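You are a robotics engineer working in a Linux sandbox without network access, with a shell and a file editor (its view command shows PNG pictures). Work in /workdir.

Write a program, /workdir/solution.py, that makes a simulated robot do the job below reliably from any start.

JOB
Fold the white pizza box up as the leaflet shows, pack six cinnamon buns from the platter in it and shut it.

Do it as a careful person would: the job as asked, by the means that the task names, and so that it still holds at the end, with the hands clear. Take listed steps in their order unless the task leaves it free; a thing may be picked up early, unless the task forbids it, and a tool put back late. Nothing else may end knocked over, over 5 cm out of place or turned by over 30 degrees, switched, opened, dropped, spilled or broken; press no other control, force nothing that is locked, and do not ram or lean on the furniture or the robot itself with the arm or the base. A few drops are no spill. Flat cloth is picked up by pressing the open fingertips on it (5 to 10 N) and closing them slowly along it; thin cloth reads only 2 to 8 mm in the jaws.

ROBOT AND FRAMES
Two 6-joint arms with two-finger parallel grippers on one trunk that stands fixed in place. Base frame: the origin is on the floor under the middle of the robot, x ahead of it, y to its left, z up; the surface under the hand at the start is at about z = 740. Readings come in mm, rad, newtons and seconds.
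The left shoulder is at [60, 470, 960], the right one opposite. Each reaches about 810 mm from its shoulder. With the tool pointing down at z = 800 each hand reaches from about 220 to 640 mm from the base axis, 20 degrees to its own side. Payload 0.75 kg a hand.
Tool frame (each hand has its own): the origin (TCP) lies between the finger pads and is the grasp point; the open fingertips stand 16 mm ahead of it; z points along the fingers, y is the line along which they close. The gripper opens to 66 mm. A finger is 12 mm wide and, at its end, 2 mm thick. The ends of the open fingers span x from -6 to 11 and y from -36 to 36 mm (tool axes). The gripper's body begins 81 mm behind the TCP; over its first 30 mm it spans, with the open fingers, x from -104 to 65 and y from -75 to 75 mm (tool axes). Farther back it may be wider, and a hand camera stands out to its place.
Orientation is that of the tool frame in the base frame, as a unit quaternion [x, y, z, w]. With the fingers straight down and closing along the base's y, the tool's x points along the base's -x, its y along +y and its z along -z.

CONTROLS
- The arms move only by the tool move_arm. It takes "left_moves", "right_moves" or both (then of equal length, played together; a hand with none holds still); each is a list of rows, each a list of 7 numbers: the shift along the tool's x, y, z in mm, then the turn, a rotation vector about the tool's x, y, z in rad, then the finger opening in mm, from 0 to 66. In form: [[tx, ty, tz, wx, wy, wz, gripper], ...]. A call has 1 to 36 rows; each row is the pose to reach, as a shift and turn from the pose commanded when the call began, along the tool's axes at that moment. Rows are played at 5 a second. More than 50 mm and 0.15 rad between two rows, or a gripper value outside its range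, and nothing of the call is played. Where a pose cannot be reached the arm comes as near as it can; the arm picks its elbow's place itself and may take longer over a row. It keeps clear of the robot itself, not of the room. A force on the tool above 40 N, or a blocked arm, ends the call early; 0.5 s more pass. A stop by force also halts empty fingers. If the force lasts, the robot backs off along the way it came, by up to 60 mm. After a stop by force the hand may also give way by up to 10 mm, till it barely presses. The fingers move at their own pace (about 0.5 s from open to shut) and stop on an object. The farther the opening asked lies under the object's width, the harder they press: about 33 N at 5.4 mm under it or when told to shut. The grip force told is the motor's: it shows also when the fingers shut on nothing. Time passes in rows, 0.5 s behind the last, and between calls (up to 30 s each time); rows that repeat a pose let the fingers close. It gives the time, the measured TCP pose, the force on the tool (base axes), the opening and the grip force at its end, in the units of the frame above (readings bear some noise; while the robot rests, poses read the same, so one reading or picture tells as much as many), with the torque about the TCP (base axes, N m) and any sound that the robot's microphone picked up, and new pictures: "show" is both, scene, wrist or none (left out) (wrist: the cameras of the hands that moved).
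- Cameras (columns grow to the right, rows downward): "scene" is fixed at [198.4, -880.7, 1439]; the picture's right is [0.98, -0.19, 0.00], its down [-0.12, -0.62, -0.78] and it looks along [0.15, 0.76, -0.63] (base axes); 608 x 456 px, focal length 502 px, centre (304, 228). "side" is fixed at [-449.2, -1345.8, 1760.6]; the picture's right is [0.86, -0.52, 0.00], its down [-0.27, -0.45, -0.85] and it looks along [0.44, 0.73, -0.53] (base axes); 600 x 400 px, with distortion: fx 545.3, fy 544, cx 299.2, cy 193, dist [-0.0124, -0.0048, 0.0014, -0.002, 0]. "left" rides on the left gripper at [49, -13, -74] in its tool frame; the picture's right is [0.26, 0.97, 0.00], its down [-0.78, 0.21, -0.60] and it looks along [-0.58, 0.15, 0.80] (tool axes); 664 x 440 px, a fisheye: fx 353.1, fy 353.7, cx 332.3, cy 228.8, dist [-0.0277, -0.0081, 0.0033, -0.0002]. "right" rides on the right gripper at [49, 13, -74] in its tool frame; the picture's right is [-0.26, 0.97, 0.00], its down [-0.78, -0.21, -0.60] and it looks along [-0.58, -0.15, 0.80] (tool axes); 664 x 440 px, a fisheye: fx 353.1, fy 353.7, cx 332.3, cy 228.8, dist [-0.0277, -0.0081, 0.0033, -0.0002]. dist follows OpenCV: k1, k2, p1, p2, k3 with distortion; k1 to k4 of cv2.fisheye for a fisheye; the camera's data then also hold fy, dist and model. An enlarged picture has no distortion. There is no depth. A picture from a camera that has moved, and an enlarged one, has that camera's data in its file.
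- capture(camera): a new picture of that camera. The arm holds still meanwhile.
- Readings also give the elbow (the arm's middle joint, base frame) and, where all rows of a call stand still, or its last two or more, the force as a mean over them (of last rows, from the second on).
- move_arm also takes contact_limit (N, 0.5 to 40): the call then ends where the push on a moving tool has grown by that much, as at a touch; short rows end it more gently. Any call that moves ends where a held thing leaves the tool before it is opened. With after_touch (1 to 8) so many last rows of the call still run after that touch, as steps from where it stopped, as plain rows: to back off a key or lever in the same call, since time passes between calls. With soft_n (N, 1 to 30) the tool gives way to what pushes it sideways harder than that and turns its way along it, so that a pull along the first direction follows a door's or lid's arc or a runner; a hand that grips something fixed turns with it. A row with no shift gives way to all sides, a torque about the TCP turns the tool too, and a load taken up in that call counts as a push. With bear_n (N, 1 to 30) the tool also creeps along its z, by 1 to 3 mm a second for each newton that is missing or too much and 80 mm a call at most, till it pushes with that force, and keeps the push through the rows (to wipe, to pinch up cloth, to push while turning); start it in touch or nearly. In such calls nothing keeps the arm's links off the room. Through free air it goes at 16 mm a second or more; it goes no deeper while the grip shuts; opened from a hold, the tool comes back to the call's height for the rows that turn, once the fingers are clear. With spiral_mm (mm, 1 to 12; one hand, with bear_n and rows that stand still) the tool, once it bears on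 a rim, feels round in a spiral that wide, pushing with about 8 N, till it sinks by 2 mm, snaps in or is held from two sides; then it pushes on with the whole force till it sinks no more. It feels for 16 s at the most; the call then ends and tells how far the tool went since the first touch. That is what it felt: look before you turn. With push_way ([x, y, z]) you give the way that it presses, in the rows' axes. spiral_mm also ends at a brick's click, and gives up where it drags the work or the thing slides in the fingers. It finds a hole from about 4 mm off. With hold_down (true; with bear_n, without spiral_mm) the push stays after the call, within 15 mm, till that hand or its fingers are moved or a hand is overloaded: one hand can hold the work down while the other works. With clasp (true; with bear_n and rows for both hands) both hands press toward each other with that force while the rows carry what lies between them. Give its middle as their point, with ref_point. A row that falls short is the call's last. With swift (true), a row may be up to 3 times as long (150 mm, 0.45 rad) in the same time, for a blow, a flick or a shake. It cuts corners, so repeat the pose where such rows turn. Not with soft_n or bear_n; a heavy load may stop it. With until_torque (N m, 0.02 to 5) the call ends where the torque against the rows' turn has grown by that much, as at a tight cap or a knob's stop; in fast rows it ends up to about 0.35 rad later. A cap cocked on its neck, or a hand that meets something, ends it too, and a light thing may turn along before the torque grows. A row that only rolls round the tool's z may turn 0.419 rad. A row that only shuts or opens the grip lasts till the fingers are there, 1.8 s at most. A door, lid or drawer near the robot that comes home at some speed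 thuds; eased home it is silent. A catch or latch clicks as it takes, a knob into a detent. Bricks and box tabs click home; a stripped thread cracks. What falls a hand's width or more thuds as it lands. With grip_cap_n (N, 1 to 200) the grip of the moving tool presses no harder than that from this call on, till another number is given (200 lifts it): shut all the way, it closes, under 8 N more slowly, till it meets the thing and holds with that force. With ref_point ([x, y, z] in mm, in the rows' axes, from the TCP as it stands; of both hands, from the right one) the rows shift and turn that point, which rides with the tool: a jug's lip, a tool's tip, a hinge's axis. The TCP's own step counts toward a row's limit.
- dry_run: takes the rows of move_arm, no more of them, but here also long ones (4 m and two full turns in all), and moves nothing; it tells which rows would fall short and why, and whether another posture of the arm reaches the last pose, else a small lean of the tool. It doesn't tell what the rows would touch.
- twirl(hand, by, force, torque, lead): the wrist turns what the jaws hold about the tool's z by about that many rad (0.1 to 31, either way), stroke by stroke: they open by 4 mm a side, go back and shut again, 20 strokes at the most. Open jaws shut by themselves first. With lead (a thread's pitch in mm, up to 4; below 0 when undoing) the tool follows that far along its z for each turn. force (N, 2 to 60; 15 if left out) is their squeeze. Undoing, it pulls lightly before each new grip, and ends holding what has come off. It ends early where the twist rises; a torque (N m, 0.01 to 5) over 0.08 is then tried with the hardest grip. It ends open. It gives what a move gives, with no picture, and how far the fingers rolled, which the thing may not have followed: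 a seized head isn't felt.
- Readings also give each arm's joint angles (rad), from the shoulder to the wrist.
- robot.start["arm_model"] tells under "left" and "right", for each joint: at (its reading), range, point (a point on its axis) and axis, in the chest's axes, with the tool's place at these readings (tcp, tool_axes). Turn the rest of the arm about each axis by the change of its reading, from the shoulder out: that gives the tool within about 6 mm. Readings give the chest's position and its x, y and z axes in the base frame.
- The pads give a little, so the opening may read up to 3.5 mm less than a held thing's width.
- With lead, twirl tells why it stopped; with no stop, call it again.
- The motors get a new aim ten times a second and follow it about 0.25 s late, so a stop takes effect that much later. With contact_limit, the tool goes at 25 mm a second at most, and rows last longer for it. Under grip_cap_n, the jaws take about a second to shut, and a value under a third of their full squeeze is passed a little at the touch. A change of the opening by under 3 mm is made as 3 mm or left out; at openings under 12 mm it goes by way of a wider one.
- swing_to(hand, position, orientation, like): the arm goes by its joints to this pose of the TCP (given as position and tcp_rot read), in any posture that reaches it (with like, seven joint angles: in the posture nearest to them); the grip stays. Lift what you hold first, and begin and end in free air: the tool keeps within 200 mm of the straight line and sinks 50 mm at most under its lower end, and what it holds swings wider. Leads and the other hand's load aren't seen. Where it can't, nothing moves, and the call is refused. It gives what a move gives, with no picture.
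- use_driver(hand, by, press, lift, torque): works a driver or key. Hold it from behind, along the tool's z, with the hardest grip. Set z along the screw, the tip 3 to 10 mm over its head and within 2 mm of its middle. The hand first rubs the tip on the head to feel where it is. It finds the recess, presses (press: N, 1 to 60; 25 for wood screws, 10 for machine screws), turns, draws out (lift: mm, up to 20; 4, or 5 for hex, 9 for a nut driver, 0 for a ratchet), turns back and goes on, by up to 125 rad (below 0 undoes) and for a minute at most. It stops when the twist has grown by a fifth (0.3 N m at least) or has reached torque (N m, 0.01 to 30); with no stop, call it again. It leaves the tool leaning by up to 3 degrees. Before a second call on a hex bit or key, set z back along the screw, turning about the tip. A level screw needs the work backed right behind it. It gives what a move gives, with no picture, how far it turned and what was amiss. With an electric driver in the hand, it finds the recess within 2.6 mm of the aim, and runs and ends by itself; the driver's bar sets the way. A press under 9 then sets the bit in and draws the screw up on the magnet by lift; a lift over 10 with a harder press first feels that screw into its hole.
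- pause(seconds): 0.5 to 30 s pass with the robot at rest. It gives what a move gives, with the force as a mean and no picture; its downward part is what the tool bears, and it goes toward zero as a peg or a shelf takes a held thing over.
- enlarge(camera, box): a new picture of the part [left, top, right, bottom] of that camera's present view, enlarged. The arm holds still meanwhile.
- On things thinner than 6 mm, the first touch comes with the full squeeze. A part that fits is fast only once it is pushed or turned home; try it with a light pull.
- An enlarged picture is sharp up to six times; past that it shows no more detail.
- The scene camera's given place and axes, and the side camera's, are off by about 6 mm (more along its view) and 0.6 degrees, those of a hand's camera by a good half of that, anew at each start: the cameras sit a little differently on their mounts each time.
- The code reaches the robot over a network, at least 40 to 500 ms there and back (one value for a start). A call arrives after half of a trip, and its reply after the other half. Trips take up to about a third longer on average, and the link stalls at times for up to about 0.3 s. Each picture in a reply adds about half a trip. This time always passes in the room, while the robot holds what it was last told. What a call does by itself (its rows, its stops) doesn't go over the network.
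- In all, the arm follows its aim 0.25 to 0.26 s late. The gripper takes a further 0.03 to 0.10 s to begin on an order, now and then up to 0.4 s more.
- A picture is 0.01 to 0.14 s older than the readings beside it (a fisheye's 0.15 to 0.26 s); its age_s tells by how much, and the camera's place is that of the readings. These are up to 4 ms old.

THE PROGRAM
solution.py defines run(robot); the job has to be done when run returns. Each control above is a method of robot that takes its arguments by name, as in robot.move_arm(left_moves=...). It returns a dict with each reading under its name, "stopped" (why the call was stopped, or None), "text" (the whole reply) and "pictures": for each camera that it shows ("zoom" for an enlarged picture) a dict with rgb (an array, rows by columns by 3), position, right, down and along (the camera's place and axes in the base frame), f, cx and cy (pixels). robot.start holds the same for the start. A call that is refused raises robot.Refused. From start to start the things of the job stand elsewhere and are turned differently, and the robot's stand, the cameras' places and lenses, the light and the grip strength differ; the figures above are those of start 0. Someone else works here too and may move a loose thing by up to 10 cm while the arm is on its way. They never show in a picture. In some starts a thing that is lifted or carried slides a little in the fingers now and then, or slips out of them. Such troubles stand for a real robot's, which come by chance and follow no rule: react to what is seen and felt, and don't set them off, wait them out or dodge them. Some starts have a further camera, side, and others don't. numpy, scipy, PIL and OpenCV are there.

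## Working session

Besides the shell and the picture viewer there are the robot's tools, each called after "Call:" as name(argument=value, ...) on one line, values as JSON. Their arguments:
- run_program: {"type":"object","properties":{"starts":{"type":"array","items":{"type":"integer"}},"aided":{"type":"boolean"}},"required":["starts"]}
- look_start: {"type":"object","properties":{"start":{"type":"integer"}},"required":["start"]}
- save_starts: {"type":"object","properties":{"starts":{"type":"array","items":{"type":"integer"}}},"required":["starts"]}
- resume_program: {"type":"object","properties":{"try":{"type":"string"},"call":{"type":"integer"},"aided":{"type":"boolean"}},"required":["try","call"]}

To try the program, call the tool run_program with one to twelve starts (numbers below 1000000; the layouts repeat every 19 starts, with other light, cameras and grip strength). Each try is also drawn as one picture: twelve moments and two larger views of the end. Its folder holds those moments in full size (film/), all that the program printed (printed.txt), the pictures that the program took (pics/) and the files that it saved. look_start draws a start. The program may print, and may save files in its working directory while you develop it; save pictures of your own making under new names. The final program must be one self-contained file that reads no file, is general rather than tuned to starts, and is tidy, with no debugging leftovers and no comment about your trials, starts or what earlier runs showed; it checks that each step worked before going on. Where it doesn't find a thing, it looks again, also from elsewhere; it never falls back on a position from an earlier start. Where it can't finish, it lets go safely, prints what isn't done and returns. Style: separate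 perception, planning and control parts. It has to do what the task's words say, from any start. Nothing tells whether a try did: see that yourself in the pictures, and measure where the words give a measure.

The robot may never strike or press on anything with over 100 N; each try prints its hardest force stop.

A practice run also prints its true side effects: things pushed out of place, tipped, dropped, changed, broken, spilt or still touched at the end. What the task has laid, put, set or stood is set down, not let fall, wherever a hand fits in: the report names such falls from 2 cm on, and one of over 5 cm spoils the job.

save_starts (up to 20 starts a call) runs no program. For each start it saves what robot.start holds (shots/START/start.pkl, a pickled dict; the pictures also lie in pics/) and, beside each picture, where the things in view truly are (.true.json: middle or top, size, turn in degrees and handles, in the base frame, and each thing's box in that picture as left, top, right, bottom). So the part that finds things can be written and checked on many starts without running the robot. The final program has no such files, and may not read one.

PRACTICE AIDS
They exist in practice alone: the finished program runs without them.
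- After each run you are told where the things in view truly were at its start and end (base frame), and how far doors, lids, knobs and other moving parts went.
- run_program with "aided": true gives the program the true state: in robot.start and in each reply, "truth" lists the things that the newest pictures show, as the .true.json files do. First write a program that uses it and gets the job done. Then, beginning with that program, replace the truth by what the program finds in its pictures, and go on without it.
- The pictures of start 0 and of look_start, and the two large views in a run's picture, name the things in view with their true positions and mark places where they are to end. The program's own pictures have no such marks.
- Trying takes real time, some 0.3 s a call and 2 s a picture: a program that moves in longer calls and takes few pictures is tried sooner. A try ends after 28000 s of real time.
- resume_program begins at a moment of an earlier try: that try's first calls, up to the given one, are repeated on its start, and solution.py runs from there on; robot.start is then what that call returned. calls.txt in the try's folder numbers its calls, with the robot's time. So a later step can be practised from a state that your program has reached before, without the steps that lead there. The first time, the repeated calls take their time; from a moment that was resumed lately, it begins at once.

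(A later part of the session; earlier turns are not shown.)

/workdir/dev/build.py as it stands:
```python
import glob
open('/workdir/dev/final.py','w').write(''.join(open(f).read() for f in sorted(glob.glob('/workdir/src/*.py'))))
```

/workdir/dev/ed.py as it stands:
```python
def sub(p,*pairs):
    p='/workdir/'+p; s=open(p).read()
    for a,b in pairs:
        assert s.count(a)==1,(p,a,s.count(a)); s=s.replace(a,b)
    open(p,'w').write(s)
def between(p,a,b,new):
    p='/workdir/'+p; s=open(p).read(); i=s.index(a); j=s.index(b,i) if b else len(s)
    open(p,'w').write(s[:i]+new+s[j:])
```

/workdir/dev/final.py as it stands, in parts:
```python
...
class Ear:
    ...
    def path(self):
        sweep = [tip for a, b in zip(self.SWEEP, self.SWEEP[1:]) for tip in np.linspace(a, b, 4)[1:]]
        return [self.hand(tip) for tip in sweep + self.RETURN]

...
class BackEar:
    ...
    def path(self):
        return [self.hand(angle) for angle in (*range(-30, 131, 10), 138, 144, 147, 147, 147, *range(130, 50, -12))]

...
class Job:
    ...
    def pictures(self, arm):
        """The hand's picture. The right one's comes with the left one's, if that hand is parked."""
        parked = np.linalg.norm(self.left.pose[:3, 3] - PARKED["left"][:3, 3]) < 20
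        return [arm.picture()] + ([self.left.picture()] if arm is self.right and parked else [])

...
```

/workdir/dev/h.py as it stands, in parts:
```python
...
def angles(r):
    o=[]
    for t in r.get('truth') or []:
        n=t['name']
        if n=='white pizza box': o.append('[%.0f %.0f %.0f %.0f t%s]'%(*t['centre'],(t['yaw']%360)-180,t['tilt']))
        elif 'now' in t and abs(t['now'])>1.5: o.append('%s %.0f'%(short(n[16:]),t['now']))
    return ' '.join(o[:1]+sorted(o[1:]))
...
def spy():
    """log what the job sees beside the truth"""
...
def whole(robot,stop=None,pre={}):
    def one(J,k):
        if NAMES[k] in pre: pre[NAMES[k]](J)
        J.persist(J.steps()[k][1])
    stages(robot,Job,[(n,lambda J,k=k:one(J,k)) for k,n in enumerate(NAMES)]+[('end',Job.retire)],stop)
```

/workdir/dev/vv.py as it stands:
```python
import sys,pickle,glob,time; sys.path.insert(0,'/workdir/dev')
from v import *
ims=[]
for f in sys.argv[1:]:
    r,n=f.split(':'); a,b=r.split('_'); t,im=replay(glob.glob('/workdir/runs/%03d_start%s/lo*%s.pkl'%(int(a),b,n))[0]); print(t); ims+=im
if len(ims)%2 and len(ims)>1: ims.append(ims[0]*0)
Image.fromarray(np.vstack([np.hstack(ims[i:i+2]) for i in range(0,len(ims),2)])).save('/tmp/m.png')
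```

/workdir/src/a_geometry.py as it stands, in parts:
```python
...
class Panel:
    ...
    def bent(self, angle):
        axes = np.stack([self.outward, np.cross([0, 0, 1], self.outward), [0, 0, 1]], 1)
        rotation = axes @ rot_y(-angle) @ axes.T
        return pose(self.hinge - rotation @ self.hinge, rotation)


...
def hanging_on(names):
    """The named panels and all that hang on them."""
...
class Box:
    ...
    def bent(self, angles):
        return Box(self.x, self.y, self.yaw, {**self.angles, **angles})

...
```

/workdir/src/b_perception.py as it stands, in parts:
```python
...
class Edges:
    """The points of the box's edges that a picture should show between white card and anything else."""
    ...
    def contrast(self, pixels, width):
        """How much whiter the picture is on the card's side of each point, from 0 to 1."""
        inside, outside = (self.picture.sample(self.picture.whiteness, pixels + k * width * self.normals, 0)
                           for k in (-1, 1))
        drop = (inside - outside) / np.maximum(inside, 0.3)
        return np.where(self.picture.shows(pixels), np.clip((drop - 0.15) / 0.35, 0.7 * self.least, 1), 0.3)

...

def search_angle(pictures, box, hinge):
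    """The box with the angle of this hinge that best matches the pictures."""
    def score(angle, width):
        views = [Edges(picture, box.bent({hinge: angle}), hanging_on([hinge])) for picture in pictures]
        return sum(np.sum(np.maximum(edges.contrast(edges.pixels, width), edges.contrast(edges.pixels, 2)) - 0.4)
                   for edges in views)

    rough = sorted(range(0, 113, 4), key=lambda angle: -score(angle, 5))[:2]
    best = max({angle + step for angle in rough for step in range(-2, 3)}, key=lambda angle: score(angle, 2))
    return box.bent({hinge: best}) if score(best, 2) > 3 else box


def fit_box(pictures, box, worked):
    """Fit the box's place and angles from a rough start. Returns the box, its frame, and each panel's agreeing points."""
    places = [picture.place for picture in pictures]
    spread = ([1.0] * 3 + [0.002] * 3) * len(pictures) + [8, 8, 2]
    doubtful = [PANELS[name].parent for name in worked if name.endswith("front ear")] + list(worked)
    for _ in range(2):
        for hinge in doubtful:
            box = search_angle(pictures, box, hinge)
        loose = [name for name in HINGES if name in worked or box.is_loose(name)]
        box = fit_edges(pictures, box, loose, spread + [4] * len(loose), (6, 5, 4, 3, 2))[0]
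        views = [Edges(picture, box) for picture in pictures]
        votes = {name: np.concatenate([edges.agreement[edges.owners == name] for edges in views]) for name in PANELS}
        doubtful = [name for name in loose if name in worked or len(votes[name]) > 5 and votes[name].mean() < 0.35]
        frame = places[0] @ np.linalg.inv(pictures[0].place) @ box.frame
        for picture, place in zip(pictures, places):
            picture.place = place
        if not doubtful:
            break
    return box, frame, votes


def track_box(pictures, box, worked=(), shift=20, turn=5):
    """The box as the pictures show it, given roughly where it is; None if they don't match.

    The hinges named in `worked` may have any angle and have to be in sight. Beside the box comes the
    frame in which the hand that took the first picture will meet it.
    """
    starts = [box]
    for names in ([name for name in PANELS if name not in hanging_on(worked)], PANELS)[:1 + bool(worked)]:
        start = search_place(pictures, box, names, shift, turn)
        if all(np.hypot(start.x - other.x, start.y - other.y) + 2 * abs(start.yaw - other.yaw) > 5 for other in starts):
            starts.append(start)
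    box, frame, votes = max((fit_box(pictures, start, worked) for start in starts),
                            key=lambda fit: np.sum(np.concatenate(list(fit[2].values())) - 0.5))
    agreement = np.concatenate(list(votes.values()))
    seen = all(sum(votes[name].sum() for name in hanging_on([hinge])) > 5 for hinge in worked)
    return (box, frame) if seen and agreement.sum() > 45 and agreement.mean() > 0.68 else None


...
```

```bash
cd /workdir && cat runs/083_start2/log.txt | cut -c1-170; ls runs/083_start2/look*
```

```text
== survey
cal [434.9 -129.0 -1.9]  [0.9 0.6 0.8 1.  0.8 0.5 1.2 0.9 1.1 1.1 0.7 0.7 0.7 0.6] [ 1.  -0.4  0.2 -3.  -0.4 -3.6] [-0.2  0.2 -0.5 -0.3  0.7 -0.6]
CKPT survey call 41 t78 real 86 [433 -127 741 -2 t0]
== clear
  buns 45 t83 3/6 8,2
CKPT clear call 50 t92 real 15 [433 -127 741 -2 t0]
== sides
look 54 r t96 [433 -127 -2] d2,-2,0 z0.2 a0.0,0.1 
   down e-0.7,1.3,1.2 F25 h4.2,1.2
   top tilt 54 g 50 rs 58
look 72 r t131 [433 -127 -2] d2,-2,0 z0.4 a-0.0,0.1 rs 24/25
   down e0.6,-0.5,0.5 F23 h4.0,1.1
   top tilt 54 g 28 rs 110
look 90 r t161 [438 -126 -2] d3,-3,-0 z0.4 a0.0,0.1 rs 55/56
   down e0.9,-1.8,0.5 F21 h3.8,1.2
   top tilt 42 g 18 rs 136
look 103 r t185 [441 -126 -2] d3,-3,-0 z0.4 a0.0,0.1 rs 70/70
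   down e-1.1,-0.7,0.7 F26 h3.9,1.5
   pressed r t202 e-9,0,1 F-15,-11,25 g 21.8 0.1 [441 -126 741 -2 t0] rbe -4 rfe -4 rs 134
   top tilt 42 g 22 rs 134
look 117 r t210 [448 -125 -2] d1,-3,-0 z-0.1 a-0.1,0.2 rs 78/79
   down e0.2,1.5,1.1 F24 h3.9,1.5
  . 124 r t226 F-1,-1,2 g 27.5 1.5 stopped in row 12 (right hand): the held thing left the tool; the commanded pose is now the measured  [448 -125 741 -2 t0] rbe -13 rfe 
   pressed r t230 e-8,2,1 F-15,-10,28 g 25.8 0.0 [448 -125 741 -2 t0] rbe -10 rfe -10 rs 137
   top tilt 42 g 26 rs 137
look 132 r t238 [453 -125 -3] d2,-3,0 z0.3 a0.0,0.1 rs 82/83
slide right side [ 396. -222.] 0
look 146 r t263 [395 -217 1] d2,-3,-1 z0.1 a0.0,0.1 
   down e0.3,1.6,1.0 F24 h0.9,3.8
   top tilt 41 g 35 ls 11
look 163 r t295 [386 -218 0] d2,-3,0 z-0.2 a0.0,0.1 ls 12/11
   down e0.9,1.2,1.1 F22 h0.9,3.7
   top tilt 54 g 48 ls 69
look 181 r t335 [380 -220 0] d1,-2,-0 z-0.2 a0.0,0.0 ls 33/33
   down e-0.9,0.0,1.0 F24 h1.4,3.6
   top tilt 28 g 2 ls 114
look 197 r t365 [365 -223 1] d2,-3,-0 z0.1 a0.0,0.1 ls 58/58
   down e-0.7,0.7,0.8 F25 h1.3,3.7
   top tilt 42 g 19 ls 136
look 210 r t389 [361 -224 1] d2,-3,0 z0.1 a-0.0,0.0 ls 71/70
   down e-0.6,-0.7,0.6 F25 h1.0,3.8
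   pressed r t408 e4,-2,2 F12,7,15 g 24.1 0.0 [357 -226 741 1 t0] lbe -5 lfe -5 ls 134 rs 82
   top tilt 42 g 24 ls 134
look 224 r t416 [352 -227 2] d1,-3,-0 z0.3 a0.0,0.0 ls 78/78
   down e-0.1,-0.2,0.8 F24 h1.6,3.8
  . 231 r t433 F0,-1,1 g 27.5 1.7 stopped in row 12 (right hand): the held thing left the tool; the commanded pose is now the measured  [352 -227 741 2 t0] lbe -14 lfe -1
  . 233 r t436 F-2,0,3 g 20.4 1.9 stopped in row 5 (right hand): the force on the tool passed its limit at 44 N (the readings are from  [351 -227 741 2 t0] lbe -28 lfe -2
   top tilt 42 g 20 ls 146
look 239 r t444 [347 -228 2] d2,-3,-0 z0.3 a-0.0,0.0 ls 84/84
CKPT sides call 240 t450 real 482 [347 -228 742 2 t0] lbe -11 lfe -11 ls 84 rbe -10 rs 82
== ears
   down e-1.3,-0.4,0.3 F24 h4.0,7.7
look 253 r t473 [346 -230 2] d2,-3,-0 z0.7 a0.0,0.0 lfe 67/67
   down e-0.6,0.6,0.5 F25 h3.8,8.1
look 266 r t498 [345 -232 2] d2,-3,-0 z0.8 a0.0,0.0 lfe 71/71
slide left side [ 408. -198.] 0
   down e-1.2,-1.1,0.4 F25 h4.0,8.1
look 290 r t545 [402 -197 1] d2,-3,-1 z0.8 a0.0,0.1 rs 25/71 rfe -10/71
look 294 r t553 [402 -197 1] d2,-3,-1 z0.6 a0.0,0.1 rs 23/71 rfe -12/71
   down e-0.2,-1.4,0.0 F23 h3.6,1.0
   top tilt 54 g 38 rs 92
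look 312 r t582 [409 -197 -1] d1,-3,0 z0.8 a0.1,0.2 rs 81/82
   down e-1.0,-1.7,0.2 F23 h3.8,1.5
  . 319 r t598 F6,4,1 g 50.7 0.2 stopped in row 8 (right hand): the force on the tool passed its limit at 40 N (the readings are from  [416 -197 741 -2 t0] lfe 70 ls 84 r
   top tilt 42 g 51 rs 92
look 325 r t604 [417 -197 -2] d1,-3,0 z0.6 a0.1,0.2 rs 82/83
   down e-0.2,-0.8,0.4 F24 h4.1,8.0
look 339 r t633 [414 -199 -1] d1,-3,-0 z0.9 a0.0,0.1 rfe 75/75
CKPT ears call 340 t637 real 260 [414 -199 742 -1 t0] lfe 70 ls 84 rbe -10 rfe 75 rs 72
runs/083_start2/look0045.pkl
runs/083_start2/look0049.pkl
runs/083_start2/look0054.pkl
runs/083_start2/look0072.pkl
runs/083_start2/look0090.pkl
runs/083_start2/look0103.pkl
runs/083_start2/look0117.pkl
runs/083_start2/look0132.pkl
runs/083_start2/look0142.pkl
runs/083_start2/look0146.pkl
runs/083_start2/look0163.pkl
runs/083_start2/look0181.pkl
runs/083_start2/look0197.pkl
runs/083_start2/look0210.pkl
runs/083_start2/look0224.pkl
runs/083_start2/look0239.pkl
runs/083_start2/look0244.pkl
runs/083_start2/look0253.pkl
runs/083_start2/look0257.pkl
runs/083_start2/look0266.pkl
runs/083_start2/look0276.pkl
runs/083_start2/look0280.pkl
runs/083_start2/look0290.pkl
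runs/083_start2/look0294.pkl
runs/083_start2/look0312.pkl
runs/083_start2/look0325.pkl
runs/083_start2/look0329.pkl
runs/083_start2/look0339.pkl
```

```bash
cd /workdir && python3 dev/vv.py 83_2:0290 83_2:0339
```

```text
0290 2.1s  d2,-3,-1 z0.8 rs 25/71 rfe -10/71 n251 0.80 n390 0.84
0339 2.1s  d1,-3,-0 z0.9  n254 0.99 n393 0.89
```

View /tmp/m.png

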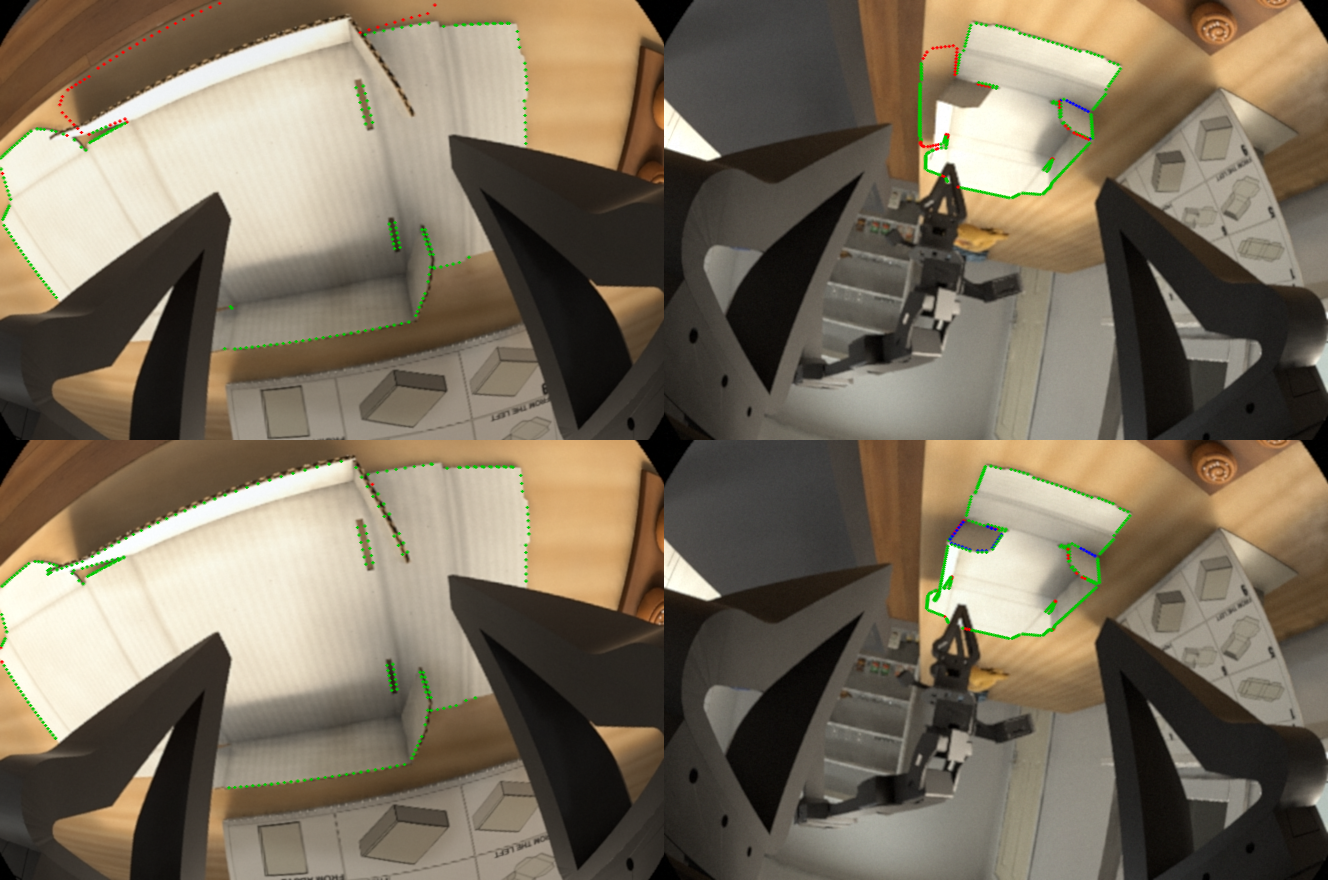

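```bash
cd /workdir && python3 - <<'E'
import sys; sys.path.insert(0,'dev')
from ed import *
between('src/b_perception.py','def search_angle(','def fit_box','''def search_angle(pictures, box, hinge, worked):
    """The box with the angle of this hinge that best matches the pictures. If it wasn't worked, it has likely moved little."""
    names = [name for name in hanging_on([hinge]) if name == hinge or name not in worked]

    def score(angle, width):
        views = [Edges(picture, box.bent({hinge: angle}), names) for picture in pictures]
        matches = [np.maximum(edges.contrast(edges.pixels, width), edges.contrast(edges.pixels, 2)) for edges in views]
        return np.sum(np.concatenate(matches) - 0.4) - (hinge not in worked) * 0.15 * abs(angle - box.angles[hinge])

    rough = sorted(range(0, 113, 4), key=lambda angle: -score(angle, 5))[:2]
    best = max({angle + step for angle in rough for step in range(-2, 3)}, key=lambda angle: score(angle, 2))
    return box.bent({hinge: best}) if score(best, 2) > 3 else box


''')
sub('src/b_perception.py',('box = search_angle(pictures, box, hinge)\n','box = search_angle(pictures, box, hinge, worked)\n'),
('''    seen = all(sum(votes[name].sum() for name in hanging_on([hinge])) > 5 for hinge in worked)
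''','''    flaps = [np.concatenate([votes[name] for name in hanging_on([hinge])]) for hinge in worked]
    seen = all(flap.sum() > 5 and flap.mean() > 0.45 for flap in flaps)
'''))
E
python3 dev/build.py && python3 dev/t_look.py 083 080 079 078 077 069 2>&1 | cut -c1-420
```

```text
069_12 16 829:bw 33/0
078_0 48 923:bw 21/0
078_3 47 784:d-6,-0
078_8 47 982:bw 26/-0 | 1158:LOST
079_0 4 1112:LOST
080_1 73 0161:ls 44/8 | 0623:llw 18/6 | 0768:lf 5/11 | 0785:d2,14 lf -4/34 | 0798:d1,12 lf -1/36 | 0811:lf 30/36 | 0824:d3,13 lf -2/36 | 0837:d3,13 lf -2/37 | 0850:d2,13 lf -2/37 | 0861:d3,13 lf -3/37 | 0873:d3,14 lf -1/38 | 0884:d3,14 lf -1/38
080_2 20 0091:d-5,1 rs 83/70 | 0225:LOST
080_5 55 0275:d14,-1 ls 96/81 | 0544:LOST | 0620:LOST | 0640:d2,-7 | 0715:d8,1 | 0720:d5,-11 | 0770:d7,1 | 0780:LOST
080_7 86 0728:d-4,-3 | 0795:llw 17/7 | 0939:d5,4 lf 1/24 | 0987:bw 25/0 | 1108:LOST | 1180:l 86/92
080_9 82 0856:llw 11/2 | 0987:bw 23/0
bad 36 of 555 median angle err 0.5 time 1.2
```

```bash
cd /workdir && cat > solution.py <<'E'
import sys; sys.path.insert(0,'/workdir/dev')
from h import *
spy()
def run(robot): whole(robot)
E
```

```text
(no output)
```

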